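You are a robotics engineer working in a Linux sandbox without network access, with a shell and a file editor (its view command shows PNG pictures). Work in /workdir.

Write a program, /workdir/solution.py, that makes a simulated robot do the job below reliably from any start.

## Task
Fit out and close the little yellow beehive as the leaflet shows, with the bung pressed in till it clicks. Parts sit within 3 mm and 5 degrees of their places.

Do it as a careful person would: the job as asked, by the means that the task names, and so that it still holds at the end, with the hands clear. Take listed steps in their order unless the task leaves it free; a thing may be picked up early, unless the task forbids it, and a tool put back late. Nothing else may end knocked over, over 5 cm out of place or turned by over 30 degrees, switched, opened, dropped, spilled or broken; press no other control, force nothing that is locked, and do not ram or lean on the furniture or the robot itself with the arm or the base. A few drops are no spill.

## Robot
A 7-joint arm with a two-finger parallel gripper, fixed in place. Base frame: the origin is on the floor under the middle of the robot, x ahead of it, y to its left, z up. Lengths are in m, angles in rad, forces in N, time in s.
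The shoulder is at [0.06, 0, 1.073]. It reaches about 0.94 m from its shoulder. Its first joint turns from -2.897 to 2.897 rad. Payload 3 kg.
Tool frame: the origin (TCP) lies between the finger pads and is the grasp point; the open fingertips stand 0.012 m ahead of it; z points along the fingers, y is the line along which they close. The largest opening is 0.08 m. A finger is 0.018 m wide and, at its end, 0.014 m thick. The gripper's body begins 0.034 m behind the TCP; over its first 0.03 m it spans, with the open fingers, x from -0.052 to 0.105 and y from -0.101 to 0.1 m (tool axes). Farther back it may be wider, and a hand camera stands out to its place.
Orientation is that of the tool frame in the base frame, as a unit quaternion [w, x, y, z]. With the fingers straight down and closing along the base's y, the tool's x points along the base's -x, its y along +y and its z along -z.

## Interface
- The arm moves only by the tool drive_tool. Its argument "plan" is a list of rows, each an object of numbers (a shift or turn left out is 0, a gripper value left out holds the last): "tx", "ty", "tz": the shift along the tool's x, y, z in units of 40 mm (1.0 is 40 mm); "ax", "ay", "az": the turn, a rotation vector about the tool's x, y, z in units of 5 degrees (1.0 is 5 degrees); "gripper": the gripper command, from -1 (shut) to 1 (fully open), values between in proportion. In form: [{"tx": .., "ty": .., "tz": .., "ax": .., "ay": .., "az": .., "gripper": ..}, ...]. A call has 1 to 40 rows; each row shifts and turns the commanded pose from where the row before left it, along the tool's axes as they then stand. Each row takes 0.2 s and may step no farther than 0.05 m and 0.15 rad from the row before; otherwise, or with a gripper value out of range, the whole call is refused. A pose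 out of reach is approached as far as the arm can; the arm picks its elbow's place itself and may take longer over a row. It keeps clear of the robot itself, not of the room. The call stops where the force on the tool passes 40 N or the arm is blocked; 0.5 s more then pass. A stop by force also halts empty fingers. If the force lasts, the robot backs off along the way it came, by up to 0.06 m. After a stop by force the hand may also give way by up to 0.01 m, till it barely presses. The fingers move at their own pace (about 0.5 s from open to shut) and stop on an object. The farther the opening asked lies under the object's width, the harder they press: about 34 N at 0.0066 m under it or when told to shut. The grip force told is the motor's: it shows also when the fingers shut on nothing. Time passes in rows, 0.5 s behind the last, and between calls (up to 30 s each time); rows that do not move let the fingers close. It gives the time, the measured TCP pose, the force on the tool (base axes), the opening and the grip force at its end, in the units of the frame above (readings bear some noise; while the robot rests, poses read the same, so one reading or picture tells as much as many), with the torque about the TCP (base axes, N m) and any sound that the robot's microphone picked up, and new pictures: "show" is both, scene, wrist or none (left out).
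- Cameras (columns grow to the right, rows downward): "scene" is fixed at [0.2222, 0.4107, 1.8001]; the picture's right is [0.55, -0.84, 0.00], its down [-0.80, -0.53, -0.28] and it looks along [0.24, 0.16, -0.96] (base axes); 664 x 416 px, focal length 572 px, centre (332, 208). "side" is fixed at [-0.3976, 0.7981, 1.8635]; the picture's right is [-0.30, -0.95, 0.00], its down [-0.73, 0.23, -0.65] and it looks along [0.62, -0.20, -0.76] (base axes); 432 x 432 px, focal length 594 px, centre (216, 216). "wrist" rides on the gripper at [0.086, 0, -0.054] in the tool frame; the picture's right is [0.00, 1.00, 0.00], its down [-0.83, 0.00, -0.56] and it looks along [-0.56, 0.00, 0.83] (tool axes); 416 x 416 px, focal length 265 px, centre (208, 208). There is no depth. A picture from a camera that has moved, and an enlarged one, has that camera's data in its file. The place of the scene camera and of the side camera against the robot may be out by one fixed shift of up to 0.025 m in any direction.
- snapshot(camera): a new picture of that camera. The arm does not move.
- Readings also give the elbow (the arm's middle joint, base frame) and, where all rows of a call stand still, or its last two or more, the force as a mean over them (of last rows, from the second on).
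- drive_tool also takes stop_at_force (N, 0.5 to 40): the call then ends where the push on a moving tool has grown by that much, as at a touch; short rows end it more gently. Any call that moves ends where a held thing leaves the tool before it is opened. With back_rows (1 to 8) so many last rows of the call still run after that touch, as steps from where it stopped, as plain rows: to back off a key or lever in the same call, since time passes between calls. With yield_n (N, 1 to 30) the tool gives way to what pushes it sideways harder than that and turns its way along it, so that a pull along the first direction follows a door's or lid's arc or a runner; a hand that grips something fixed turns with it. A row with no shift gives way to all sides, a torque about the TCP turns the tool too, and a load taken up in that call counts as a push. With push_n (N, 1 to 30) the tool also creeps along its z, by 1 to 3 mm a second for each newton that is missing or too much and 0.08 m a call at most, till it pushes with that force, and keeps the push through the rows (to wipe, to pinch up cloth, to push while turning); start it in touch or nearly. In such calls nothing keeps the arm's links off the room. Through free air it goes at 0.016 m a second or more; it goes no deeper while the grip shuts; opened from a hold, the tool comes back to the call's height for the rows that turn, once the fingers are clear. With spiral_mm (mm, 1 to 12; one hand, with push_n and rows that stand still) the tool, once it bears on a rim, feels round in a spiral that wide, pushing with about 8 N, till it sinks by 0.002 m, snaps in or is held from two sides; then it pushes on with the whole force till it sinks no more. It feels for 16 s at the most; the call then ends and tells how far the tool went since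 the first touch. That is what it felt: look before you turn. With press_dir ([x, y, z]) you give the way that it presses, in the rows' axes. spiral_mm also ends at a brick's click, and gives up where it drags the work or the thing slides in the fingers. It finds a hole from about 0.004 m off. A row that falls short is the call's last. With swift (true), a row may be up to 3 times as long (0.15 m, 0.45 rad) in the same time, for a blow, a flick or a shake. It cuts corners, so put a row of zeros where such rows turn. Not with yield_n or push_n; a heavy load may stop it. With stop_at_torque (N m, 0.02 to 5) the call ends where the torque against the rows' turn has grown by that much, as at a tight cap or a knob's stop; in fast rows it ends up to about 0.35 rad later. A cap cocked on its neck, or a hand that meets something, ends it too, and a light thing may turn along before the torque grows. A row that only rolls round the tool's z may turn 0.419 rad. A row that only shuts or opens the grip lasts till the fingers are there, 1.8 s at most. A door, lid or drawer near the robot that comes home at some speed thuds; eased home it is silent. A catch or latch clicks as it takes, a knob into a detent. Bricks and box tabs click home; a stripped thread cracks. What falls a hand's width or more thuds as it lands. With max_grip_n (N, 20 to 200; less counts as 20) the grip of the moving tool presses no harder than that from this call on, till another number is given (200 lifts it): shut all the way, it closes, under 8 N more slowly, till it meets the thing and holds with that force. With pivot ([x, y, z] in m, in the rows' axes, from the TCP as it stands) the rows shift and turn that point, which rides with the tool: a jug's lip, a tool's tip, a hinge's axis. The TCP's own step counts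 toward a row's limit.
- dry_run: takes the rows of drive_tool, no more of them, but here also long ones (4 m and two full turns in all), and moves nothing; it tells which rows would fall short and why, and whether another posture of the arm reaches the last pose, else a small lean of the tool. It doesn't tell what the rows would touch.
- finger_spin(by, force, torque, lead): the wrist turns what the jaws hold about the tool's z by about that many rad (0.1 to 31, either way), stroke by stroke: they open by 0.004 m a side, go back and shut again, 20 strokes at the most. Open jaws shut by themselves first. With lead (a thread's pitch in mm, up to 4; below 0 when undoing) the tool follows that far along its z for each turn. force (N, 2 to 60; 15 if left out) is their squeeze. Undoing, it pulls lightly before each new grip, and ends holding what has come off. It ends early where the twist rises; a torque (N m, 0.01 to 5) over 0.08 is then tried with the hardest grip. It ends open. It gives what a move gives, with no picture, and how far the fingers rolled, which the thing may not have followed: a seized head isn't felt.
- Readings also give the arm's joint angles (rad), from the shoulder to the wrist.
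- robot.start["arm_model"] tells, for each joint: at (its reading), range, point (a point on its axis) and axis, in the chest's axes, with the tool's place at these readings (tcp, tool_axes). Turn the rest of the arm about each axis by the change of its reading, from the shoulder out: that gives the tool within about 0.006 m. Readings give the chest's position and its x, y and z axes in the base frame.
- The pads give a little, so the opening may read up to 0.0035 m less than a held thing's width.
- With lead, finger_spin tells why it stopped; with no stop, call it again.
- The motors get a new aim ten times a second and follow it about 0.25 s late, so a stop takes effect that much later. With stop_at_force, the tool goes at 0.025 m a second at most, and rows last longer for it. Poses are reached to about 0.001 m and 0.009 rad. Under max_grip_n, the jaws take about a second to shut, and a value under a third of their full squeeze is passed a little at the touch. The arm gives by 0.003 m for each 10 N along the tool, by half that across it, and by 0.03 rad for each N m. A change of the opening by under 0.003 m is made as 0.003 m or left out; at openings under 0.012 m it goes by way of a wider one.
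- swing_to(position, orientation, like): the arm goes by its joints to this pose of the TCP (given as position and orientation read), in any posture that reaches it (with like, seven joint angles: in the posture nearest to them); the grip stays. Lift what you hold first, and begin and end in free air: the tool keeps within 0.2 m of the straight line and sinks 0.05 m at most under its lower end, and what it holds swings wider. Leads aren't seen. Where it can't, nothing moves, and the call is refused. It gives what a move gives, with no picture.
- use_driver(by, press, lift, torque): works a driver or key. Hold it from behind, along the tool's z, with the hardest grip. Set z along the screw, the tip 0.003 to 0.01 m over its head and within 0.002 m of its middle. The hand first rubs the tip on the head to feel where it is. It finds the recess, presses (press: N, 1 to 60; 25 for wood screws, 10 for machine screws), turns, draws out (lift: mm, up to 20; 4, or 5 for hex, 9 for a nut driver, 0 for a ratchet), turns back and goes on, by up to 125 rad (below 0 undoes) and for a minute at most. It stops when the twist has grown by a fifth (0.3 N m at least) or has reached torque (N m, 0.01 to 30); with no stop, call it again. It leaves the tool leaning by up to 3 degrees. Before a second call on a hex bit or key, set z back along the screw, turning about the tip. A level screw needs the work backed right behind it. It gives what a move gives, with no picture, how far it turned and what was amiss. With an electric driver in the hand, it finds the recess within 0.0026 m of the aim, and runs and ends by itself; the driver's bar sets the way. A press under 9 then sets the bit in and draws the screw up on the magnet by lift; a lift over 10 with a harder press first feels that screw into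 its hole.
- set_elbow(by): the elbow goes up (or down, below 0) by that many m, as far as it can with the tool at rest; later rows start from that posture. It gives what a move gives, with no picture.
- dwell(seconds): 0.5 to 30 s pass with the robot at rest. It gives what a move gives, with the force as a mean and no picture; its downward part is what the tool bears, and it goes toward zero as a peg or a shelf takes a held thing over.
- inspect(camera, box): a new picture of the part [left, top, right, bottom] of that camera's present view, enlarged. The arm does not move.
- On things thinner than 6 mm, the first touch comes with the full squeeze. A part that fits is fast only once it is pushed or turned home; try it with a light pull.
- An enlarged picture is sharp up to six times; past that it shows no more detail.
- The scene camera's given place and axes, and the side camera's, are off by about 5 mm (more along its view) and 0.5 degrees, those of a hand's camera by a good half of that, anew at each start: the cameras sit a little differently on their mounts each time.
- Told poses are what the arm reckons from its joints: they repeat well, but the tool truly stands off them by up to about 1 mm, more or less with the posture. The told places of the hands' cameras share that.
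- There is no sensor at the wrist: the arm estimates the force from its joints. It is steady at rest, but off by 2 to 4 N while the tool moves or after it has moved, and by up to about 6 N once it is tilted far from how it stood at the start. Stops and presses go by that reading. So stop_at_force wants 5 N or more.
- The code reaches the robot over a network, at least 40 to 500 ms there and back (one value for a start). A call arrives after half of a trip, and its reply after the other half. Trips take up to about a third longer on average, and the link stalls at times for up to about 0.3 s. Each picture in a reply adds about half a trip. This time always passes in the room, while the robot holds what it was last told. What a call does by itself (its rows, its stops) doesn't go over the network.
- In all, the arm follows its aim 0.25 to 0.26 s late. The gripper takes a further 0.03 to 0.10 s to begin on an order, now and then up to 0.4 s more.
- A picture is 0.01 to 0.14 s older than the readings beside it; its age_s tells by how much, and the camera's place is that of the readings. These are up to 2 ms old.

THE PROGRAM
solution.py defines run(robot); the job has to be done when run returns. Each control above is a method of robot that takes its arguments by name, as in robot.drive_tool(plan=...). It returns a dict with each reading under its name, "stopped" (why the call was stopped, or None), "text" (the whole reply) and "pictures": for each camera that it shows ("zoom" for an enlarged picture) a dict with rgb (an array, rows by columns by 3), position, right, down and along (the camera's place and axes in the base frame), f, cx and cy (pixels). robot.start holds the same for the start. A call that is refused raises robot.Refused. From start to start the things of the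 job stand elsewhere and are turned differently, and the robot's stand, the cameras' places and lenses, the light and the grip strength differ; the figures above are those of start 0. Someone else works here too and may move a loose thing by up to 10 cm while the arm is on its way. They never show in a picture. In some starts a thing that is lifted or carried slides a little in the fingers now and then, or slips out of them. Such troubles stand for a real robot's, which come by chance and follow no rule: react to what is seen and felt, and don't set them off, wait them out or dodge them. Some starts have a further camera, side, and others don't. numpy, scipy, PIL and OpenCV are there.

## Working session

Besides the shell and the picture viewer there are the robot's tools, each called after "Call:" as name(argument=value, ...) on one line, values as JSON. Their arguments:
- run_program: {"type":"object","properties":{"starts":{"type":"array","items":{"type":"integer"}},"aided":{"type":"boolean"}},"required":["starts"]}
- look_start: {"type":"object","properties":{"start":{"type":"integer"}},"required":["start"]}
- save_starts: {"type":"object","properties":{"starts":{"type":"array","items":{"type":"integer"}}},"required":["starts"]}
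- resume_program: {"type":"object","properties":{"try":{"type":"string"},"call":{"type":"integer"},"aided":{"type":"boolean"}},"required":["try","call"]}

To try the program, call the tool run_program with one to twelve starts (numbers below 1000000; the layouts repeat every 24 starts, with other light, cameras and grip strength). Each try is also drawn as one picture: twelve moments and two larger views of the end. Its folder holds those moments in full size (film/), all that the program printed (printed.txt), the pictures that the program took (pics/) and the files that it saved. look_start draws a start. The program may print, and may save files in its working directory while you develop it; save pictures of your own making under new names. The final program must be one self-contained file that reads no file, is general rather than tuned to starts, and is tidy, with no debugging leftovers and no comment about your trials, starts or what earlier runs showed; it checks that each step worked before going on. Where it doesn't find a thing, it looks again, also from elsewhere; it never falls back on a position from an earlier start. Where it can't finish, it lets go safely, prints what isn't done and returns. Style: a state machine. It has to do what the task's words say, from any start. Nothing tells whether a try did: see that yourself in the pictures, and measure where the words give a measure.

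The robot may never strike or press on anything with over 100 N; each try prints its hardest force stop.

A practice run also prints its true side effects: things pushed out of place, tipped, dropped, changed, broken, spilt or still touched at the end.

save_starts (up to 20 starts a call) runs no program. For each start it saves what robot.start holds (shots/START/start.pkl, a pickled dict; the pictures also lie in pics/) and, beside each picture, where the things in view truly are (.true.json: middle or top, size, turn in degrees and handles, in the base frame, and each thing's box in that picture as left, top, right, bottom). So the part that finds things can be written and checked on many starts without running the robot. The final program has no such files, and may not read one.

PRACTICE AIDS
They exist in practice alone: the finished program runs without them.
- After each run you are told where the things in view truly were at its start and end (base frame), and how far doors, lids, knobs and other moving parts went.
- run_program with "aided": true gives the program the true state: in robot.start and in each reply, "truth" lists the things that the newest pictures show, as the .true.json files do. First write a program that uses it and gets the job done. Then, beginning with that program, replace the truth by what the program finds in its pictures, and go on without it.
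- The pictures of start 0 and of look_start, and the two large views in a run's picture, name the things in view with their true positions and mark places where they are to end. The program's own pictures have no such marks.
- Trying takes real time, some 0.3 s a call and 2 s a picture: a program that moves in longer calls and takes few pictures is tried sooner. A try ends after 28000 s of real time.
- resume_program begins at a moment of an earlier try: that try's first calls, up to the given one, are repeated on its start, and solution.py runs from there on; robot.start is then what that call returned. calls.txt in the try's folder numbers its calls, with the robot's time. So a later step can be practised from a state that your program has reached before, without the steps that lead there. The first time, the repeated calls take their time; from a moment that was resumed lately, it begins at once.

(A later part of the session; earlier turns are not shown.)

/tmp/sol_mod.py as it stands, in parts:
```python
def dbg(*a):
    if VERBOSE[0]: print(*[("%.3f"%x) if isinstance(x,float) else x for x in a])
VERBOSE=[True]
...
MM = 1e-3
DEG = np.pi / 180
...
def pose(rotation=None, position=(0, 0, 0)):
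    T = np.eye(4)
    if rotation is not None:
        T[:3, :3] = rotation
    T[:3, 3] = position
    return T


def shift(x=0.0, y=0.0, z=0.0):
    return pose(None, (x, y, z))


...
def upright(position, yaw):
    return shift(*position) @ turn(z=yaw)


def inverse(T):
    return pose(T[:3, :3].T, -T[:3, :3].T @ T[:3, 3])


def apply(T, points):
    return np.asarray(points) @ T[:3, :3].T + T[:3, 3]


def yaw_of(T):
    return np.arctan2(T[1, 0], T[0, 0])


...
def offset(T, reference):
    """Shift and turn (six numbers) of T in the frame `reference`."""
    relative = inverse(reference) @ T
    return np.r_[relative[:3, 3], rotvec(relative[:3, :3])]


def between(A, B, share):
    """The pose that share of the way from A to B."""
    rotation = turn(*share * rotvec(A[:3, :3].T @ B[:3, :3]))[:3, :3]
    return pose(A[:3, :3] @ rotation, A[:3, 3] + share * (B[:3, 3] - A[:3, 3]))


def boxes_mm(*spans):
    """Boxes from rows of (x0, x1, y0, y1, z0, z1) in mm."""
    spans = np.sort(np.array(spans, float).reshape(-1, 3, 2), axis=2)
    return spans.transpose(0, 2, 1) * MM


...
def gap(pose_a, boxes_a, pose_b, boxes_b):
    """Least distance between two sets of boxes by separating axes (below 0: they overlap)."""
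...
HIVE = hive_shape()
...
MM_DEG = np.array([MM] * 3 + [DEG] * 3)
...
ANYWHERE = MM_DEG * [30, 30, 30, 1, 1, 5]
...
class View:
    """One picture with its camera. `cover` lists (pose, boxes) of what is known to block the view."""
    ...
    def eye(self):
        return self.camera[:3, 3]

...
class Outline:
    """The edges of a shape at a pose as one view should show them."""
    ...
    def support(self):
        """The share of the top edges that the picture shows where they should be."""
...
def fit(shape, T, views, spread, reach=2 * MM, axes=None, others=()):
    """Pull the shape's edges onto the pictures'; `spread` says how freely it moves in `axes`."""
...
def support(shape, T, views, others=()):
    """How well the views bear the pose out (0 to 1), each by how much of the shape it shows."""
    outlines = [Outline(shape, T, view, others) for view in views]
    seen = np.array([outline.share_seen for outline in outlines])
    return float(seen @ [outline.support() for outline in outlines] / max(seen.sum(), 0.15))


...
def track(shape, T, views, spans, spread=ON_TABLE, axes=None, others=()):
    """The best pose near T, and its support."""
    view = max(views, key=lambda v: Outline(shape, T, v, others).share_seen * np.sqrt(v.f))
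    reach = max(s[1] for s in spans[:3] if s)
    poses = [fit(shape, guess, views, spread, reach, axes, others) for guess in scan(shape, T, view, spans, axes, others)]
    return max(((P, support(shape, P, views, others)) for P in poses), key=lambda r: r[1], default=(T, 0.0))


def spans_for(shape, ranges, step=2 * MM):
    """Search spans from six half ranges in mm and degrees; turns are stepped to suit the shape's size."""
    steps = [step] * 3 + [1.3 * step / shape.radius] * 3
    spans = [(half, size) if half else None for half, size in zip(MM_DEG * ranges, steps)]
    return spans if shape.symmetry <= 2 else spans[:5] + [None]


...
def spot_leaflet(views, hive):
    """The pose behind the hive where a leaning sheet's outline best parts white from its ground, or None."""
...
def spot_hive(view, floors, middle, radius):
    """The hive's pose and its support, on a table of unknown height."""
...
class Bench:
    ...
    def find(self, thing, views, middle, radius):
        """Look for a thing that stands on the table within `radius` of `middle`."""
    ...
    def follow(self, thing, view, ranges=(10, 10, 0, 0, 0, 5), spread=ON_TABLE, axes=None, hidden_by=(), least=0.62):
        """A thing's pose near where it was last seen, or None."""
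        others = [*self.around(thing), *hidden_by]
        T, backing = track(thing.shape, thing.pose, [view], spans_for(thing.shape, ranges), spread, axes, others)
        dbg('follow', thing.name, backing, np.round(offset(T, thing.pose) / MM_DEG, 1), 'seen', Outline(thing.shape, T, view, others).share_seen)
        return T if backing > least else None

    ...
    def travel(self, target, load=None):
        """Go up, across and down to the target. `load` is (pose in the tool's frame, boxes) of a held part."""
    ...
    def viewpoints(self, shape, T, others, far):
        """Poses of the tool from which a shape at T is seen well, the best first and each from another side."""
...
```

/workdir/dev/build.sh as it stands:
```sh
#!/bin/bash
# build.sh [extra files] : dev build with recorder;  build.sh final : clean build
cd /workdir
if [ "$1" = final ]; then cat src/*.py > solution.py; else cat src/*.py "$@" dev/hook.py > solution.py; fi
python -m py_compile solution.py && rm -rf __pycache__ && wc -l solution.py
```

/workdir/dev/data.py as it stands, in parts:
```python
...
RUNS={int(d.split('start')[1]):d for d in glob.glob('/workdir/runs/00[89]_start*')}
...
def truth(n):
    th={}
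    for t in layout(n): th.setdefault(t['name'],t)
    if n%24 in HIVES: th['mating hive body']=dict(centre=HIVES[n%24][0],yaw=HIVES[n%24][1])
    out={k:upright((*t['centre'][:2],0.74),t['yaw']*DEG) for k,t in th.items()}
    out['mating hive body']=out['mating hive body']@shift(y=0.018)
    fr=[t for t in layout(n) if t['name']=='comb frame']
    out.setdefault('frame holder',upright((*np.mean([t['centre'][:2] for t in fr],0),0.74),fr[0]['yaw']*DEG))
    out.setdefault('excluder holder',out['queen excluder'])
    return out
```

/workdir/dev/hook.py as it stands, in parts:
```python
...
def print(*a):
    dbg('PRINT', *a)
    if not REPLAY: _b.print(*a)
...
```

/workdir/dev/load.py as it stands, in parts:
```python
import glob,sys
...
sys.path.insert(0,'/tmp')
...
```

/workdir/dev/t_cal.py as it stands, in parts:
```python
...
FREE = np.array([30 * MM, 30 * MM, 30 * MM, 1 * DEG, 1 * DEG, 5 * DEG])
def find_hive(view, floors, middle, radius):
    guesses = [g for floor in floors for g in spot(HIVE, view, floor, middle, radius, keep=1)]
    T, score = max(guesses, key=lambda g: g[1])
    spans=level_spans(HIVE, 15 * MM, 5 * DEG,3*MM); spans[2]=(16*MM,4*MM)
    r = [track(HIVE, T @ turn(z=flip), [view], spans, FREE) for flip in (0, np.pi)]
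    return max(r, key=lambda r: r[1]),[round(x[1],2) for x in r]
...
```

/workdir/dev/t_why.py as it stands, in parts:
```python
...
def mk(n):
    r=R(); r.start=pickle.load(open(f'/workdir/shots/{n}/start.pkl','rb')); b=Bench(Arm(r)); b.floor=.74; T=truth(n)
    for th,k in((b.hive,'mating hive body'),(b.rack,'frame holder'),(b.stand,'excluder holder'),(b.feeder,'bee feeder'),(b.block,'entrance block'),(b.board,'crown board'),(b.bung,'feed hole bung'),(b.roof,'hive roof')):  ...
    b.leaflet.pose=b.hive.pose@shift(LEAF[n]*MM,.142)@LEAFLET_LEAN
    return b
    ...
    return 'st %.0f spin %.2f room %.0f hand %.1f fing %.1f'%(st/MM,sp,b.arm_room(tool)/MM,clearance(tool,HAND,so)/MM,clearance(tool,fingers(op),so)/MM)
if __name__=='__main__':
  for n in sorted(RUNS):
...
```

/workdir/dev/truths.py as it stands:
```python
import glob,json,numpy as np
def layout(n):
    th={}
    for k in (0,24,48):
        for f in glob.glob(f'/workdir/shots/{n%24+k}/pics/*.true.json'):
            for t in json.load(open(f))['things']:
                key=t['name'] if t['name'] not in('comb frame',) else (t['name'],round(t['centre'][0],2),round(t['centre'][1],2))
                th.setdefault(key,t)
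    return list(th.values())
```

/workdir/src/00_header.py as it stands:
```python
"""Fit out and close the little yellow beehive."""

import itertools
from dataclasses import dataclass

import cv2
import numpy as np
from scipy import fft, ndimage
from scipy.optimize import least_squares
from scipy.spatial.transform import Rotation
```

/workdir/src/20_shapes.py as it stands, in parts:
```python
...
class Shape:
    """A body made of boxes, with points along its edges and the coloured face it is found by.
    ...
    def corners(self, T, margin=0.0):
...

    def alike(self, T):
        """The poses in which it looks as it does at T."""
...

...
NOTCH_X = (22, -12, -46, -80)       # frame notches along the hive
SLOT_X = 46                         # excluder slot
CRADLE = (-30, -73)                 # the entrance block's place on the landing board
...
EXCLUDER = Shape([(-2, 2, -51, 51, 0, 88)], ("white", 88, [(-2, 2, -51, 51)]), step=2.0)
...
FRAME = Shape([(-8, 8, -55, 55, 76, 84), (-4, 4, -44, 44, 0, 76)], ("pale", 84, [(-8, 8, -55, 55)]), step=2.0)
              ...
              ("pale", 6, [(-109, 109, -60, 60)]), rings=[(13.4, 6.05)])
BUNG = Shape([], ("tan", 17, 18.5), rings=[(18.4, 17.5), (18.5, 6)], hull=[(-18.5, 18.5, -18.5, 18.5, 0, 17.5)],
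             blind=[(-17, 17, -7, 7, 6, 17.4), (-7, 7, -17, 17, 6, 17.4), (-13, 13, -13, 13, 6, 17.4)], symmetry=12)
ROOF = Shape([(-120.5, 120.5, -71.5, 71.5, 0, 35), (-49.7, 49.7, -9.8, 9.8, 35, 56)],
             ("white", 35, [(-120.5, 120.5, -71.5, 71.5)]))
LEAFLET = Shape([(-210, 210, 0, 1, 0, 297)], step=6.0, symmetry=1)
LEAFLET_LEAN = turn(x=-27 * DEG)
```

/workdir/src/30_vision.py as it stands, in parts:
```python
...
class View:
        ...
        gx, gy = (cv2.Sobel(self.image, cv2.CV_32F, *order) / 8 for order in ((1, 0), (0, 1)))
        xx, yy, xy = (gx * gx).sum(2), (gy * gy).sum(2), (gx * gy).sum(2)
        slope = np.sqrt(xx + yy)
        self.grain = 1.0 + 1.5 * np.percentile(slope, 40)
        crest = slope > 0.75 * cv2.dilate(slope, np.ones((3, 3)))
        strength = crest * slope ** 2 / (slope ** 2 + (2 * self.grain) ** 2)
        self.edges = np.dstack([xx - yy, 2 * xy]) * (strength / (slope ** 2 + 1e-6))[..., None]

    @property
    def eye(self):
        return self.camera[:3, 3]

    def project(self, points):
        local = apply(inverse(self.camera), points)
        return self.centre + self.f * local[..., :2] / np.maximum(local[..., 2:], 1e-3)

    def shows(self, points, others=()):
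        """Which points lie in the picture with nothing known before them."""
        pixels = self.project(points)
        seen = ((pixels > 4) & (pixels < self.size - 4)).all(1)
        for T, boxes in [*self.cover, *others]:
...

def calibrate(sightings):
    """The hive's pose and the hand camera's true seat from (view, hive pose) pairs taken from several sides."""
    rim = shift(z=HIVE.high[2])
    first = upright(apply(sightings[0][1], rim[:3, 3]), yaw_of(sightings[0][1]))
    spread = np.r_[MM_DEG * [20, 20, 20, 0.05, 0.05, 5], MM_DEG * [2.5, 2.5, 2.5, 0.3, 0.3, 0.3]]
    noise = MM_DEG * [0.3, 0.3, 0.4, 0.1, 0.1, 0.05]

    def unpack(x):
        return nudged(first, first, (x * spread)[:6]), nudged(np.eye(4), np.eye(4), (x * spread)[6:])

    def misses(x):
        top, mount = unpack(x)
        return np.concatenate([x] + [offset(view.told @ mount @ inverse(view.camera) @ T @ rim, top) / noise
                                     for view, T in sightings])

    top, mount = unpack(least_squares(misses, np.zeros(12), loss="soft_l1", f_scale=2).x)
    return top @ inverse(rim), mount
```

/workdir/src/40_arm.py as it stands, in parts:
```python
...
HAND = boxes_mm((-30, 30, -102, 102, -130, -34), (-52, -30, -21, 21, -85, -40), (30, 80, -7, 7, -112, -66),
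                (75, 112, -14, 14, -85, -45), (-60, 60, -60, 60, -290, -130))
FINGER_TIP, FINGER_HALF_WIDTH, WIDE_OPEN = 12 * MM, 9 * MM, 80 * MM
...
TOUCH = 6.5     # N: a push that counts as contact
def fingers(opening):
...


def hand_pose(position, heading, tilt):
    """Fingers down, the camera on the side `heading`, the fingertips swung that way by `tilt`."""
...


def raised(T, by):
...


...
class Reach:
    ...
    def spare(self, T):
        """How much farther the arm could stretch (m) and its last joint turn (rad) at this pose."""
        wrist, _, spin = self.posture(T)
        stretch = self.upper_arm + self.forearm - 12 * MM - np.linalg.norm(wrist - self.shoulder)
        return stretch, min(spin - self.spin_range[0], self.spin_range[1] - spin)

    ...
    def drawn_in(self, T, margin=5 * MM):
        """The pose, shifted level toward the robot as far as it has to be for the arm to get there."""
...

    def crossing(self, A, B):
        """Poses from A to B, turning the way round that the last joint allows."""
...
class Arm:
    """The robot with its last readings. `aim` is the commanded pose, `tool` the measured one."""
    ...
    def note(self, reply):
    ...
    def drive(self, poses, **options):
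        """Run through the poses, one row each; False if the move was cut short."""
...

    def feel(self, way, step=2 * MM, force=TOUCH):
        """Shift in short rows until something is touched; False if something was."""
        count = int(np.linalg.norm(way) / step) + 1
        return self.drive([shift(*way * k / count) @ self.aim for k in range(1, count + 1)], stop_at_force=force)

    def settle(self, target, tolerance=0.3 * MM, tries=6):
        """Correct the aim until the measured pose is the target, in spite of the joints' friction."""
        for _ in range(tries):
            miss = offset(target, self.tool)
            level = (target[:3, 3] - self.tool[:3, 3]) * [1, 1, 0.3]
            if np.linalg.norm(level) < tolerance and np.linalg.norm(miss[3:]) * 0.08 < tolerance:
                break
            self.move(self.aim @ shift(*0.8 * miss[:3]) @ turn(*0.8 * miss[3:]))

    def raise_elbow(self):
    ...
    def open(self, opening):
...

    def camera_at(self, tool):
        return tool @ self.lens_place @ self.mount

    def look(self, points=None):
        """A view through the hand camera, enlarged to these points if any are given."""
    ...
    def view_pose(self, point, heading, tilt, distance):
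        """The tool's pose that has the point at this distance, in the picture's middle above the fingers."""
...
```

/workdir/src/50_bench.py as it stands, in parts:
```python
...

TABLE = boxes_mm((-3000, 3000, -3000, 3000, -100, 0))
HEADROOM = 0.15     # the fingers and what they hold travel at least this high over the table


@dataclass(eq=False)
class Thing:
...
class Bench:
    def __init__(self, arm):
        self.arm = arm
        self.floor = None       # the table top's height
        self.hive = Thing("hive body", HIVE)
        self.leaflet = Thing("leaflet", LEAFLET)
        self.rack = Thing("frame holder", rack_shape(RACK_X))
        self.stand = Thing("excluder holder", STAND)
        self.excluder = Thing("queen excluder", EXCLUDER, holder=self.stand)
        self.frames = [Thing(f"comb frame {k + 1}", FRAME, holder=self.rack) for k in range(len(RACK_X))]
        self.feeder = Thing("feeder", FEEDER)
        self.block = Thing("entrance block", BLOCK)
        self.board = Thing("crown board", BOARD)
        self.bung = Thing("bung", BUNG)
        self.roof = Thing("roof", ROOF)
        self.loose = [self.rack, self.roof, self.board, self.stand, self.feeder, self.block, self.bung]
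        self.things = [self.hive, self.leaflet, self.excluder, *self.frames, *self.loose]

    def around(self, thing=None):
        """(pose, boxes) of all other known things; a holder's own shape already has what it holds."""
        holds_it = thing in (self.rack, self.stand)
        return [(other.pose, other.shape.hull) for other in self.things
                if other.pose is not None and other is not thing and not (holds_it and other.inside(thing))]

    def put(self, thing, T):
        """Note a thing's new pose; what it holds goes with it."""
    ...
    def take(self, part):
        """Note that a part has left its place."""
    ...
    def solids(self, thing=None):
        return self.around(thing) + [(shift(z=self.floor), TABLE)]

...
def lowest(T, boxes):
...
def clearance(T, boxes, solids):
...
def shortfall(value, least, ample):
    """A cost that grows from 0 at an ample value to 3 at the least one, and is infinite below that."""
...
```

View /tmp/a.png

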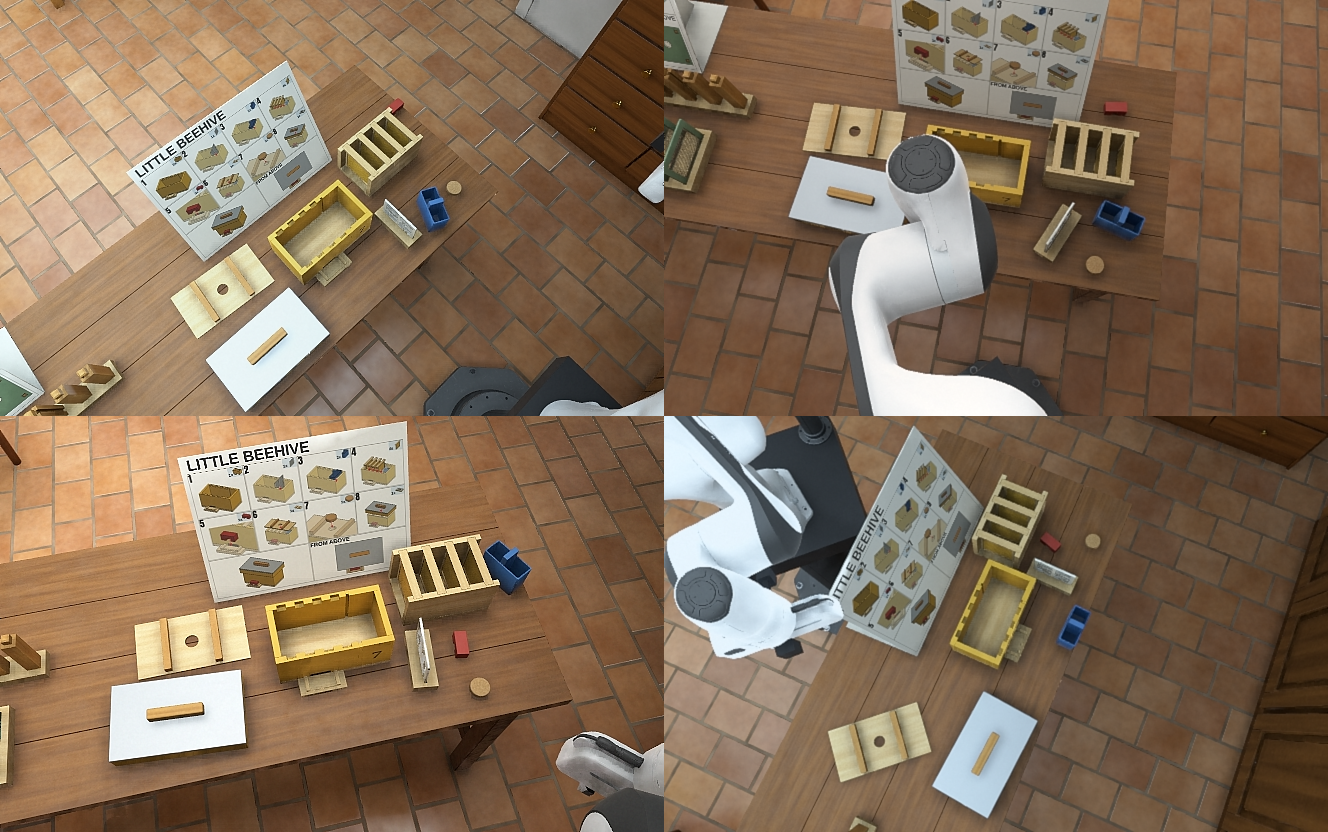

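```bash
cd /workdir && cat > src/60_steps.py <<'EOF'
# ----------------------------------------------------------------------------
# The leaflet's steps, and how each part is held for its step
# ----------------------------------------------------------------------------

@dataclass
class Grip:
    tool: np.ndarray    # the tool's pose in the part's frame
    width: float
    cost: float
    aside: float = 0.0  # how far off centre the fingers come down; in closing they draw the part over

    @property
    def entry(self):
        return self.tool @ shift(y=self.aside)

    @property
    def wide(self):
        return min(self.width + 12 * MM + 2 * abs(self.aside), WIDE_OPEN)

    @property
    def loose(self):
        return max(self.width + 5 * MM, 13 * MM)


def grips(spots, heading, width, depths, tilt, asides=(0,)):
    """Ways to pinch a part from above, in mm and degrees; the first spot and depth and that tilt are best.

    spots: places on its top. heading: the camera's side. depths: how far down the fingertips reach.
    """
    options = []
    for (i, place), (j, depth), lean in itertools.product(enumerate(spots), enumerate(depths), range(-24, 51, 4)):
        T = hand_pose(np.array(place) * MM, heading * DEG, lean * DEG) @ shift(z=-FINGER_TIP / 2)
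        T = raised(T, (place[2] - depth) * MM - lowest(T, fingers(0)[:1]))
        cost = 0.15 * i + 0.6 * j + ((lean - tilt) / 25) ** 2
        options += [Grip(T, width * MM, cost + abs(aside) / 8, aside * MM) for aside in asides]
    return sorted(options, key=lambda grip: grip.cost)


@dataclass
class Step:
    part: Thing
    base: Thing         # what it goes on or in
    seat: np.ndarray    # its pose there
    grips: list
    halts: tuple = ()   # heights (mm) over the seat at which to look and line up on the way in
    drop: float = 0     # the height (mm) at which the fingers have to let go
    any_grips: list = None  # the grips that serve just to move it about on the table

    @property
    def goal(self):
        return self.base.pose @ self.seat


def leaflet_steps(bench):
    """The steps in the leaflet's order. Beside the last notch the fingers can't go below the hive's rim."""
    def at(*place):
        return shift(*np.array(place) * MM)

    hive, board = bench.hive, bench.board
    frame_grips = grips([(0, 0, 84)], 90, 16, (12,), 12)
    block_grips = grips([(0, -y, 22) for y in (2, 4, 6, 8, 10)], 90, 50, (13, 9), 24, (0, -11, 11))
    across_block = grips([(-x, 0, 22) for x in (0, 8, 16)], 0, 24, (15,), 0, (0, -12, 12, -24, 24))
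    bar_spots = [(x, y, 20) for y in (0, -20, -40) for x in (49, -49)]
    return [
        Step(bench.excluder, hive, at(SLOT_X, 0, 10), grips([(0, 0, 88)], 90, 4, (18, 12), 12), (130, 95)),
        Step(bench.feeder, hive, at(73, 0, 10), grips([(0, 0, 88)], 0, 12, (17, 12), 8), (130, 96)),
        *[Step(frame, hive, at(x, 0, 15), frame_grips, (125, 92, 13)) for frame, x in zip(bench.frames, NOTCH_X[:-1])],
        Step(bench.frames[-1], hive, at(NOTCH_X[-1], 0, 15), grips([(0, 0, 84)], 90, 16, (5,), 0), (125, 92, 13), 6.5),
        Step(bench.block, hive, at(*CRADLE, 10), block_grips, (110, 10), any_grips=across_block + block_grips),
        Step(board, hive, at(0, 0, 100), grips(bar_spots, 90, 14, (12,), 4, (0, -12, 12)), (45, 12)),
        Step(bench.bung, board, at(0, 0, 0), grips([(0, 0, 17.5)], 0, 37, (9,), 0, (0, -9, 9, -18, 18)), (45, 12)),
        Step(bench.roof, board, at(0, 0, -8), grips([(0, 0, 56)], 0, 20, (18,), 8, (0, -12, 12)), (55,)),
    ]


@dataclass
class Plan:
    step: Step
    grip: Grip
    pick: np.ndarray    # the turns that give the part, where it is and on its seat, the way round that the grip means
    place: np.ndarray
    cost: float


def best_turn(bench, part, T, tool, opening):
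    """The least strain of the hand at `tool` on a part at T, and the part's like turn that gives it."""
    solids = bench.solids(part)
    options = [(bench.strain(T @ spin @ tool, opening, solids, LIFT), spin) for spin in part.shape.alike(np.eye(4))]
    return min(options, key=lambda option: option[0])


def picks(bench, part, T, options):
    """(cost, grip, turn) for each of the grips with which the part can be taken at T."""
    for grip in options:
        cost, spin = best_turn(bench, part, T, grip.entry, grip.wide)
        cost += grip.cost + shortfall(gap(grip.entry, HAND, np.eye(4), part.shape.hull), 2 * MM, 8 * MM)
        if np.isfinite(cost) and grip.aside:
            drawn = T @ spin @ grip.entry @ inverse(grip.tool)
            cost += shortfall(clearance(drawn, part.shape.hull, bench.around(part)), 3 * MM, 10 * MM)
        if np.isfinite(cost):
            yield cost, grip, spin


def make_plan(bench, step, ways):
    """The best of the ways to take the part (see picks) that also serves to seat it, or None."""
    best = None
    for cost, grip, spin in ways:
        if best and grip.cost >= best.cost:
            break
        if not best or cost < best.cost:
            strain, place = best_turn(bench, step.part, raised(step.goal, step.drop * MM), grip.tool, grip.loose)
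            if cost + strain < (best.cost if best else np.inf):
                best = Plan(step, grip, spin, place, cost + strain)
    return best


def free_places(bench, part):
    """Poses on the table among the kit where the part could stand, those with the most room first."""
    low, high = bench.extent
    places = [shift(x, y) for x in np.arange(low[0], high[0], 0.04) for y in np.arange(low[1], high[1], 0.03)]
    places = [bench.table.pose @ T for T in places
              if np.all((part.shape.corners(T) >= low) & (part.shape.corners(T) <= high), axis=0)[:2].all()]
    room = [clearance(T, part.shape.hull, bench.around(part)) for T in places]
    return [places[k] for k in np.argsort(room)[::-1] if room[k] > 15 * MM]


def plan_step(bench, step):
    """A plan for the step, or else one that first moves the part to where it can be taken as the step needs."""
    part = step.part
    best = make_plan(bench, step, picks(bench, part, part.pose, step.grips))
    if (best and best.cost < 6) or part.shape in (FRAME, EXCLUDER):
        return best
    options = sorted(step.any_grips or step.grips, key=lambda grip: grip.cost)
    ways = list(picks(bench, part, part.pose, options))
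    least = best.cost - 2 if best else np.inf
    for T in free_places(bench, part)[:25] if ways else ():
        move = make_plan(bench, Step(part, bench.table, inverse(bench.table.pose) @ T, options), ways)
        after = move and move.cost < least and make_plan(bench, step, picks(bench, part, T, step.grips))
        if after and max(move.cost, after.cost) < least:
            best, least = move, max(move.cost, after.cost)
    return best
EOF
python - <<'EOF'
import re
p='/workdir/src/50_bench.py'; s=open(p).read()
s=s.replace('''TABLE = boxes_mm((-3000, 3000, -3000, 3000, -100, 0))
HEADROOM = 0.15     # the fingers and what they hold travel at least this high over the table
''','''HEADROOM = 0.15     # the fingers and what they hold travel at least this high over the table
LIFT = 0.11         # the hand has to be able to rise this far from where it takes or leaves a part
''')
s=s.replace('''        self.floor = None       # the table top's height
''','''        self.table = Thing("table", TABLE)      # its origin is where the hive first stood
        self.extent = None                      # the corners of the table's part that the kit took up
''')
s=s.replace('''    def around(self, thing=None):''','''    @property
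    def floor(self):
        return self.table.pose[2, 3]

    def around(self, thing=None):''')
s=s.replace("[(shift(z=self.floor), TABLE)]","[(self.table.pose, TABLE.hull)]")
open(p,'w').write(s)
p='/workdir/src/20_shapes.py'; s=open(p).read()
s=s.replace('''LEAFLET = Shape(''','''TABLE = Shape([(-3000, 3000, -3000, 3000, -100, 0)], step=1000)
LEAFLET = Shape(''')
s=s.replace("hull=[(-18.5, 18.5, -18.5, 18.5, 0, 17.5)]","hull=[(-18.5, 18.5, -9, 9, 0, 17.5), (-9, 9, -18.5, 18.5, 0, 17.5)]")
s=s.replace("symmetry=12","symmetry=24")
open(p,'w').write(s)
p='/workdir/src/40_arm.py'; s=open(p).read()
s=s.replace("self.forearm - 12 * MM","self.forearm - 6 * MM")
open(p,'w').write(s)
EOF
cat > dev/t_plan.py <<'EOF'
from data import *
class R: pass
LEAF={0:0,2:0,4:0,5:-45,7:0,9:0,11:0,25:0,27:85,30:-15,32:0,34:50}
VERBOSE[0]=False
def mk(n):
    r=R(); r.start=pickle.load(open(f'/workdir/shots/{n}/start.pkl','rb')); b=Bench(Arm(r)); T=truth(n)
    b.table.pose=T['mating hive body']
    for th,k in((b.hive,'mating hive body'),(b.rack,'frame holder'),(b.stand,'excluder holder'),(b.feeder,'bee feeder'),(b.block,'entrance block'),(b.board,'crown board'),(b.bung,'feed hole bung'),(b.roof,'hive roof')): b.put(th,T[k])
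    b.leaflet.pose=b.hive.pose@shift(LEAF[n]*MM,.142)@LEAFLET_LEAN
    c=np.vstack([t.shape.corners(inverse(b.table.pose)@t.pose) for t in b.loose]); b.extent=c.min(0),c.max(0)
    return b
if __name__=='__main__':
  for n in [int(a) for a in sys.argv[1:]] or sorted(RUNS):
    b=mk(n); out=[];t=time.time()
    for st in leaflet_steps(b):
      for k in range(3):
        p=plan_step(b,st)
        if p:
            out.append('%s %d%s(%.1f)'%(st.part.name.split()[-1][:4],round(np.arcsin(p.grip.tool[2,0])/DEG),' a%d'%(p.grip.aside*1000) if p.grip.aside else '',p.cost))
            if p.step is not st:
                out[-1]+=' STAGE w%d %s'%(p.grip.width*1000,np.round(p.step.seat[:2,3]/MM)); st.part.pose=p.step.goal; continue
        else: out.append(st.part.name+' NONE')
        break
      b.take(st.part); st.part.pose=st.goal; st.part.holder=st.base
    print(n,'|'.join(out),round(time.time()-t,1),flush=True)
EOF
cd dev && (python t_plan.py 0 2 4 5 7 9 > /tmp/p1 2>&1 & python t_plan.py 11 25 27 30 32 34 > /tmp/p2 2>&1; wait; cat /tmp/p1 /tmp/p2)
```

```text
0 excl 12(0.0)|feed 8(0.0)|comb frame 1 NONE|2 0(1.1)|3 -4(1.3)|4 -8(2.5)|bloc 32(0.1)|boar 12 a-12(2.4)|bung 0(0.1)|roof 8(0.0) 1.0
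2 excl 12(0.0)|feed 8(0.0)|comb frame 1 NONE|2 8(1.2)|3 -4(1.3)|4 -8(2.5)|bloc 32(0.1)|boar 16(1.4)|bung 0(0.1)|roof 8(0.0) 0.9
4 excl 12(0.1)|feed -24(3.1)|comb frame 1 NONE|2 12(0.9)|3 12(0.9)|4 0(2.4)|bloc 8(0.6) STAGE w50 [ -78. -164.]|bloc 20(2.3)|boar 8(0.0)|bung -8(1.8)|roof 8(0.0) 22.7
5 excl 12(0.0)|feed 8(0.0)|comb frame 1 NONE|2 0(1.1)|3 0(1.3)|4 -8(2.5)|entrance block NONE|boar 12 a-12(1.9)|bung 0(0.1)|roof 8(0.0) 1.8
7 excl 12(0.0)|feed 8(0.0)|comb frame 1 NONE|2 12(0.9)|3 12(0.9)|4 0(2.4)|bloc 32(0.1)|boar 4(0.0)|bung 0(0.1)|roof 8(0.0) 0.8
9 excl 12(0.0)|feed 8(0.0)|comb frame 1 NONE|2 4(1.0)|3 -4(1.3)|4 -12(2.6)|bloc 40(1.1)|boar 4(0.0)|bung 0(0.1)|roof 8(0.0) 0.9
11 excl 12(0.0)|feed 8(0.0)|comb frame 1 NONE|2 12(0.9)|3 8(1.2)|4 -4(2.5)|bloc 28(1.4)|boar 16(0.6)|bung -12(1.1)|roof 8(0.0) 1.1
25 excl 12(0.0)|feed 8(0.0)|comb frame 1 NONE|2 12(0.9)|3 12(0.9)|4 0(2.4)|bloc 24(3.7)|boar 12(0.3)|bung 0(0.3)|roof 12(0.0) 2.7
27 excl 12(0.0)|feed 8(0.0)|comb frame 1 NONE|2 12(0.9)|3 12(0.9)|4 0(2.4)|bloc 32(0.1)|boar 12(0.4)|bung -16 a-9(2.1)|roof 8(0.0) 1.4
30 excl 12(0.0)|feed 8(0.0)|comb frame 1 NONE|2 12(0.9)|3 12(0.9)|4 0(2.4)|bloc 20 a11(4.9) STAGE w50 [  35. -154.]|bloc 32(0.1)|boar 12(0.1)|bung 0(0.1)|roof 8(0.0) 3.5
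32 excl 12(0.0)|feed 20(2.2)|comb frame 1 NONE|2 -4(1.4)|3 -8(1.5)|4 -12(2.6)|bloc 0(0.0) STAGE w24 [ 373. -147.]|bloc 32(0.1)|boar 16(1.8)|bung 0(0.1)|roof 8(0.0) 9.1
34 excl 12(0.0)|feed 12(0.0)|comb frame 1 NONE|2 12(0.9)|3 12(0.9)|4 0(2.4)|bloc -20(3.1) STAGE w24 [-214.   32.]|bloc 20 a-11(3.6)|boar 4(0.0)|bung -16(1.1)|roof 16(0.3) 10.7
```

```bash
cd /workdir && python - <<'EOF'
p='/workdir/src/60_steps.py'; s=open(p).read()
s=s.replace('''    """The steps in the leaflet's order. Beside the last notch the fingers can't go below the hive's rim."""
    def at(*place):
        return shift(*np.array(place) * MM)

    hive, board = bench.hive, bench.board
    frame_grips = grips([(0, 0, 84)], 90, 16, (12,), 12)
''','''    """The steps in the leaflet's order."""
    def at(*place):
        return shift(*np.array(place) * MM)

    def frame_step(frame, x):
        """There is no room for a finger beside the outer frames: they are held high and let into their notches."""
        depth, tilt, drop = (5.5, 0, 7) if x in (min(NOTCH_X), max(NOTCH_X)) else (12, 12, 0)
        return Step(frame, hive, at(x, 0, 15), grips([(0, 0, 84)], 90, 16, (depth,), tilt), (125, 92, 13), drop)

    hive, board = bench.hive, bench.board
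''')
s=s.replace('''        *[Step(frame, hive, at(x, 0, 15), frame_grips, (125, 92, 13)) for frame, x in zip(bench.frames, NOTCH_X[:-1])],
        Step(bench.frames[-1], hive, at(NOTCH_X[-1], 0, 15), grips([(0, 0, 84)], 90, 16, (5,), 0), (125, 92, 13), 6.5),
''','''        *map(frame_step, bench.frames, NOTCH_X),
''')
s=s.replace('''    room = [clearance(T, part.shape.hull, bench.around(part)) for T in places]
    return [places[k] for k in np.argsort(room)[::-1] if room[k] > 15 * MM]
''','''    room = np.array([clearance(T, part.shape.hull, bench.around(part)) for T in places])
    way = np.array([np.linalg.norm((T - bench.hive.pose)[:3, 3]) for T in places])
    return [places[k] for k in np.argsort(0.1 * way - np.minimum(room, 0.07)) if room[k] > 15 * MM]
''')
open(p,'w').write(s)

p='/workdir/src/00_header.py'; s=open(p).read()
s=s.replace("from dataclasses import dataclass\n","from collections import Counter\nfrom dataclasses import dataclass\nfrom enum import Enum\n")
open(p,'w').write(s)

p='/workdir/src/40_arm.py'; s=open(p).read()
a=s.index("    def feel(self"); b=s.index("    def settle(")
s=s[:a]+'''    def feel(self, target, step=2 * MM, force=TOUCH):
        """Go in short rows until something is touched; False if something was."""
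        way = offset(target, self.aim)
        count = int(np.linalg.norm(way[:3]) / step + np.linalg.norm(way[3:]) / 0.03) + 1
        return self.drive([between(self.aim, target, k / count) for k in range(1, count + 1)], stop_at_force=force)

'''+s[b:]
s=s.replace('''    def camera_at(self''','''    def shut(self):
        self.note(self.robot.drive_tool(plan=[{"gripper": -1.0}, {}]))

    def scene(self):
        return View(self.robot.snapshot(camera="scene")["pictures"]["scene"])

    def camera_at(self''')
open(p,'w').write(s)
EOF
cat > src/70_machine.py <<'EOF'


# ----------------------------------------------------------------------------
# The state machine
# ----------------------------------------------------------------------------

class State(Enum):
    """Each state's value names the method that runs it and returns the next state."""
    FIND_HIVE = "find_hive"
    CALIBRATE = "calibrate"
    SURVEY = "survey"
    CHOOSE = "choose"
    LOCATE = "locate"
    SEARCH = "search"
    GRASP = "grasp"
    CARRY = "carry"
    INSERT = "insert"
    PRESS = "press"
    RELEASE = "release"
    CHECK = "check"
    GIVE_UP = "give_up"
    FINISH = "finish"
    END = None


TABLE_HEIGHTS = np.arange(0.6, 0.91, 0.05)
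OVERVIEWS = [(0, 0), (0.28, 0), (-0.29, 0), (0.36, 0.14), (0.36, -0.14), (-0.36, 0.14), (-0.36, -0.14), (0, -0.16)]
IN_HOLDER = MM_DEG * [1.5, 2, 0.5, 0.3, 2, 0.5]
IN_FINGERS = MM_DEG * [3, 0.4, 3, 0.5, 3, 0.3]
ON_SEAT = MM_DEG * [3, 3, 3, 2, 2, 3]
BENEATH = MM_DEG * [5, 5, 1.5, 0.15, 0.15, 3]


class Job:
    def __init__(self, robot):
        self.robot = robot
        self.arm = Arm(robot)
        self.bench = Bench(self.arm)
        self.todo = leaflet_steps(self.bench)
        self.plan = None
        self.held = None            # the part's pose in the tool's frame
        self.visits = Counter()     # how often each state has run for the present step

    def run(self):
        state = State.FIND_HIVE
        while state is not State.END:
            self.visits[state] += 1
            if self.visits[state] > 12:
                state = State.GIVE_UP
            dbg('==', state.name, self.todo[0].part.name if self.todo else '')
            try:
                state = getattr(self, state.value)()
            except Slipped:
                dbg('SLIPPED')
                self.held = None
                state = State.SEARCH

    # Getting to know the bench

    def find_hive(self):
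        arm, bench = self.arm, self.bench
        shoulder = arm.reach.shoulder
        for swing in np.array([0, 0, 40, -40, 80, -80]) * DEG:
            if self.visits[State.FIND_HIVE] > 1 or swing:
                pass
            rough, backing = spot_hive(arm.scene(), TABLE_HEIGHTS, shoulder, 0.95)
            dbg('scene hive', backing)
            if backing < 0.4:
                continue
            top = apply(rough, (0, 0, HIVE.high[2]))
            arm.move(arm.reach.drawn_in(raised(arm.aim, max(rough[2, 3] + 0.36 - arm.aim[2, 3], 0))))
            arm.drive(arm.reach.crossing(arm.aim, arm.view_pose(top, arm.reach.bearing(top) + np.pi, 0, 0.31)))
            arm.raise_elbow()
            T, backing = spot_hive(arm.look(), rough[2, 3] + np.arange(-0.04, 0.041, 0.02), top, 0.12)
            dbg('wrist hive', backing)
            if backing > 0.8:
                bench.hive.pose = bench.table.pose = T
                return State.CALIBRATE
        return State.GIVE_UP

    def calibrate(self):
        """See the hive from four sides: that gives the table's height and the hand camera's true seat."""
        arm, bench = self.arm, self.bench
        T, sightings = bench.hive.pose, []
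        top = apply(T, (0, 0, HIVE.high[2]))
        for swing, tilt in np.array([(80, 0), (180, -10), (270, 10), (0, 35)]) * DEG:
            arm.drive(arm.reach.crossing(arm.aim, arm.view_pose(top, arm.reach.bearing(top) + swing, tilt, 0.29)))
            arm.raise_elbow()
            view = arm.look(HIVE.corners(T, 12 * MM))
            seen, backing = track(HIVE, T, [view], spans_for(HIVE, (16, 16, 9, 0, 0, 1)), ANYWHERE)
            dbg('calib', backing)
            if backing < 0.7:
                return State.FIND_HIVE
            sightings.append((view, fit(HIVE, seen, [view], ANYWHERE, 1.5 * MM)))
        T, arm.mount = calibrate(sightings)
        dbg('mount', np.round(offset(arm.mount, np.eye(4)) / MM_DEG, 2), 'hive', T[:3, 3], yaw_of(T) / DEG)
        bench.hive.pose = bench.table.pose = upright(T[:3, 3], yaw_of(T))
        return State.SURVEY

    def overview(self, point):
        """A wide view of the table round a point, from above all that stands there."""
        arm = self.arm
        bearing = arm.reach.bearing(point)
        tool = arm.view_pose(apply(upright(point, bearing), (0.04, 0, 0)), bearing, 22 * DEG, 0.46)
        arm.move(arm.reach.drawn_in(raised(arm.aim, max(tool[2, 3] - arm.aim[2, 3], 0))))
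        arm.drive(arm.reach.crossing(arm.aim, tool))
        arm.raise_elbow()
        return arm.look()

    def survey(self):
        bench, views = self.bench, []
        for count, (x, y) in enumerate(OVERVIEWS, 1):
            views.append(self.overview(apply(bench.table.pose, (x, y, 0))))
            if count < 3:
                continue
            if bench.leaflet.pose is None:
                bench.leaflet.pose = spot_leaflet(views, bench.table.pose)
            for thing in bench.loose:
                if thing.pose is None:
                    bench.find(thing, views if count == 3 else views[-1:], bench.table.pose[:3, 3], 0.6)
            if all(thing.pose is not None for thing in bench.things):
                break
        corners = np.vstack([thing.shape.corners(inverse(bench.table.pose) @ thing.pose)
                             for thing in [bench.hive, *bench.loose] if thing.pose is not None])
        bench.extent = corners.min(0) + 15 * MM, corners.max(0) - 15 * MM
        for thing in bench.things: dbg('  at', thing.name, None if thing.pose is None else (np.round(thing.pose[:3, 3], 4), round(yaw_of(thing.pose) / DEG, 1)))
        return State.CHOOSE

    # Taking a part

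    def choose(self):
        if not self.todo:
            return State.FINISH
        step = self.todo[0]
        if step.part.pose is None:
            return State.SEARCH
        self.plan = plan_step(self.bench, step)
        if self.plan: dbg('plan', self.plan.cost, np.round(self.plan.grip.tool[:3, 3] / MM, 1), 'tilt', round(np.arcsin(self.plan.grip.tool[2, 0]) / DEG), 'aside', self.plan.grip.aside, 'staging' * (self.plan.step is not step))
        return State.LOCATE if self.plan else State.GIVE_UP

    def entry(self):
        """The tool's pose for closing on the part."""
        return self.plan.step.part.pose @ self.plan.pick @ self.plan.grip.entry

    def sight_part(self):
        """Look at the part, and first at its holder if it has one; False if it isn't where it was."""
        bench, part = self.bench, self.plan.step.part
        ground = part.holder if part.holder in (bench.rack, bench.stand, bench.hive) else None
        view = self.arm.look((ground or part).shape.corners((ground or part).pose, 12 * MM))
        if ground:
            T = bench.follow(ground, view)
            if T is None:
                return False
            bench.put(ground, T)
        if part.holder in (None, bench.table):
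            T = bench.follow(part, view, (10, 10, 0, 0, 0, 10))
        else:
            T = bench.follow(part, view, (4, 4, 0, 0, 0, 0), IN_HOLDER, part.pose)
        if T is not None:
            bench.put(part, T)
        return T is not None

    def locate(self):
        arm, bench, part = self.arm, self.bench, self.plan.step.part
        was, entry = part.pose, self.entry()
        bench.travel(arm.reach.drawn_in(raised(entry, max(0.08, bench.floor + 0.17 - entry[2, 3]))))
        arm.open(self.plan.grip.wide)
        if not self.sight_part():
            return State.SEARCH
        return State.GRASP if np.abs(part.shape.corners(was) - part.shape.corners(part.pose)).max() < 5 * MM else State.CHOOSE

    def search(self):
        """Look for the part round where it was last seen, then all over the bench."""
        bench, part = self.bench, self.todo[0].part
        thing = part.holder if part.holder in (bench.rack, bench.stand) else part
        points = [apply(bench.table.pose, (x, y, 0)) for x, y in OVERVIEWS]
        if thing.pose is not None:
            points.insert(0, thing.pose[:3, 3])
            if bench.find(thing, [self.arm.look()], points[0], 0.15):
                return State.CHOOSE
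        for point in points:
            if bench.find(thing, [self.overview(point)], point, 0.3):
                return State.CHOOSE
        return State.GIVE_UP

    def grasp(self):
        arm, bench, grip, part = self.arm, self.bench, self.plan.grip, self.plan.step.part
        over = part.shape.high[2] - lowest(grip.tool, fingers(0)) + 12 * MM
        if not arm.feel(raised(self.entry(), over), 5 * MM, 10) or not self.sight_part():
            return State.SEARCH
        arm.move(raised(self.entry(), over))
        arm.settle(raised(self.entry(), over), 0.5 * MM)
        arm.feel(self.entry() @ inverse(arm.tool) @ arm.aim)
        dbg('at grasp', np.round(offset(arm.tool, self.entry()) / MM_DEG, 2), arm.force)
        if arm.tool[2, 3] > self.entry()[2, 3] + 2 * MM:
            return State.LOCATE
        arm.settle(self.entry(), 0.4 * MM, 2)
        arm.shut()
        dbg('shut', arm.width / MM, np.round(offset(arm.tool, self.entry()) / MM_DEG, 2), arm.force)
        if not grip.width - 4.5 * MM < arm.width < grip.width + 2.5 * MM or arm.width < 2 * MM:
            arm.open(grip.wide)
            return State.LOCATE
        self.held = inverse(grip.tool)
        arm.load = arm.width
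        bench.take(part)
        arm.move(arm.aim @ self.held @ shift(z=25 * MM) @ grip.tool, 6 * MM)
        return State.CARRY

    # Seating it

    def over_seat(self, height):
        """The tool's pose that has the held part this high (mm) over its seat."""
        return raised(self.plan.step.goal, height * MM) @ self.plan.place @ inverse(self.held)

    def height(self):
        """How high (mm) the held part is over its seat."""
        return offset(self.arm.tool @ self.held, self.plan.step.goal)[2] / MM

    def carry(self):
        step = self.plan.step
        self.bench.travel(self.over_seat(step.halts[0] if step.halts else 110), (self.held, step.part.shape.hull))
        return State.INSERT

    def sight_held(self, view):
        """Measure how the part sits in the fingers; False if it isn't made out."""
        shape, tool = self.plan.step.part.shape, self.arm.tool
        T = fit(shape, tool @ self.held, [view], IN_FINGERS, 1.5 * MM, tool)
        backing = support(shape, T, [view])
        if backing < 0.7:
            spans = spans_for(shape, (12, 0, 12, 0, 14, 0))
            T, backing = max((T, backing), track(shape, tool @ self.held, [view], spans, IN_FINGERS, tool), key=lambda r: r[1])
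        dbg('held', backing, np.round(offset(inverse(tool) @ T @ self.plan.grip.tool, np.eye(4)) / MM_DEG, 2), 'seen', Outline(shape, T, view).share_seen)
        if backing > 0.55:
            self.held = inverse(tool) @ T
        return backing > 0.55

    def line_up(self, height):
        """Bring the part to this height over its seat, looking at both; False if the way is blocked."""
        arm, bench, step = self.arm, self.bench, self.plan.step
        for _ in range(3):
            if not arm.feel(self.over_seat(height), 4 * MM):
                return False
            view, before = arm.look(), self.over_seat(height)
            self.sight_held(view)
            hidden_by = [(arm.tool @ self.held, step.part.shape.hull)]
            T = bench.follow(step.base, view, (6, 6, 0, 0, 0, 2), BENEATH, hidden_by=hidden_by)
            if T is not None:
                bench.put(step.base, T)
            if np.abs(offset(self.over_seat(height), before) / MM_DEG).max() < 2.5:
                break
        arm.settle(self.over_seat(height))
        dbg('lined up', height, np.round(offset(arm.tool @ self.held, raised(step.goal, height * MM) @ self.plan.place) / MM_DEG, 2))
        return True

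    def insert(self):
        arm, step = self.arm, self.plan.step
        arm.heard = ""
        if all(self.line_up(height) for height in step.halts):
            arm.feel(raised(arm.aim, (step.drop - 5 - self.height()) * MM))
            dbg('down', self.height(), np.round(offset(arm.tool @ self.held, step.goal @ self.plan.place) / MM_DEG, 2), arm.force)
            if step.part is self.bench.bung:
                return State.PRESS
            if self.height() < step.drop + 1.5 or step.part is self.bench.roof:
                return State.RELEASE
        arm.move(self.over_seat(step.halts[0] if step.halts else 110))
        return State.INSERT

    def press(self):
        arm = self.arm
        arm.feel(raised(arm.aim, -(self.height() + 12) * MM), 1 * MM, 28)
        dbg('pressed', self.height(), arm.force, REC.log[-1][2]['text'])
        return State.RELEASE

    def release(self):
        arm, bench, step = self.arm, self.bench, self.plan.step
        arm.move(raised(pose(arm.aim[:3, :3], arm.tool[:3, 3]), 0.4 * MM))
        arm.open(self.plan.grip.loose)
        self.held = None
        step.part.pose, step.part.holder = step.goal, step.base
        arm.move(arm.reach.drawn_in(raised(arm.aim, LIFT), 0), 0.012)
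        return State.CHECK if step is self.todo[0] else State.CHOOSE

    def check(self):
        arm, bench, step = self.arm, self.bench, self.todo[0]
        part = step.part
        for tool in bench.viewpoints(part.shape, step.goal, bench.around(part), 0.2 + part.shape.radius)[:2]:
            bench.travel(tool)
            view = arm.look(np.vstack([part.shape.corners(step.goal, 20 * MM), step.base.shape.corners(step.base.pose)]))
            T = bench.follow(step.base, view, (6, 6, 0, 0, 0, 2), BENEATH)
            if T is not None:
                bench.put(step.base, T)
            T = bench.follow(part, view, (6, 6, 12, 0, 0, 4), ON_SEAT)
            if T is not None:
                dbg('check', np.round(offset(T, step.goal) / MM_DEG, 2))
                break
        self.todo.pop(0)
        self.visits.clear()
        return State.CHOOSE

    # Ending

    def give_up(self):
        print("Not done:", ", ".join(step.part.name for step in self.todo))
        return State.END

    def finish(self):
        return State.END


def run(robot):
    Job(robot).run()
EOF
dev/build.sh
```

```text
1367 solution.py
```

Call:
run_program(starts=[0], aided=true)

```text
start 0: the program ran to its end; ended at 365 s after 253 calls; force stops 0; side effects: mh grid is still touched; picture: runs/011_start0/film.png
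truly, at the start (base frame, m): comb frame middle [0.63, 0.496, 0.797], turned -40.0 degrees; comb frame middle [0.666, 0.465, 0.797], turned -40.0 degrees; comb frame middle [0.702, 0.435, 0.797], turned -40.0 degrees; comb frame middle [0.738, 0.404, 0.797], turned -40.0 degrees; queen excluder middle [0.501, 0.398, 0.789], turned -42.0 degrees; bee feeder middle [0.539, 0.309, 0.784], turned -51.0 degrees; entrance block middle [0.663, 0.28, 0.751], turned 172.0 degrees; crown board middle [0.305, 0.816, 0.75], turned -43.0 degrees; hive roof middle [0.169, 0.736, 0.768], turned -44.0 degrees; feed hole bung middle [0.586, 0.236, 0.749], turned -123.0 degrees; excluder holder middle [0.503, 0.396, 0.751], turned -42.0 degrees; mating hive body middle [0.443, 0.585, 0.79], turned -45.0 degrees; frame holder middle [0.684, 0.45, 0.79], turned -40.0 degrees
truly, at the end (base frame, m): comb frame middle [0.63, 0.496, 0.797], turned -40.0 degrees; comb frame middle [0.666, 0.465, 0.797], turned -40.0 degrees; comb frame middle [0.702, 0.435, 0.797], turned -40.0 degrees; comb frame middle [0.738, 0.404, 0.797], turned -40.0 degrees; queen excluder middle [0.485, 0.561, 0.932], turned 135.0 degrees; bee feeder middle [0.539, 0.309, 0.784], turned -51.0 degrees; entrance block middle [0.663, 0.28, 0.751], turned 172.0 degrees; crown board middle [0.305, 0.816, 0.75], turned -43.0 degrees; hive roof middle [0.169, 0.736, 0.768], turned -44.0 degrees; feed hole bung middle [0.586, 0.236, 0.749], turned -123.0 degrees; mating hive body middle [0.443, 0.585, 0.79], turned -45.0 degrees; beehive leaflet middle [0.625, 0.766, 0.873], turned -45.0 degrees; excluder holder middle [0.503, 0.396, 0.751], turned -41.0 degrees; frame holder middle [0.684, 0.45, 0.79], turned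 -40.0 degrees
Not done: queen excluder, feeder, comb frame 1, comb frame 2, comb frame 3, comb frame 4, entrance block, crown board, bung, roof
```

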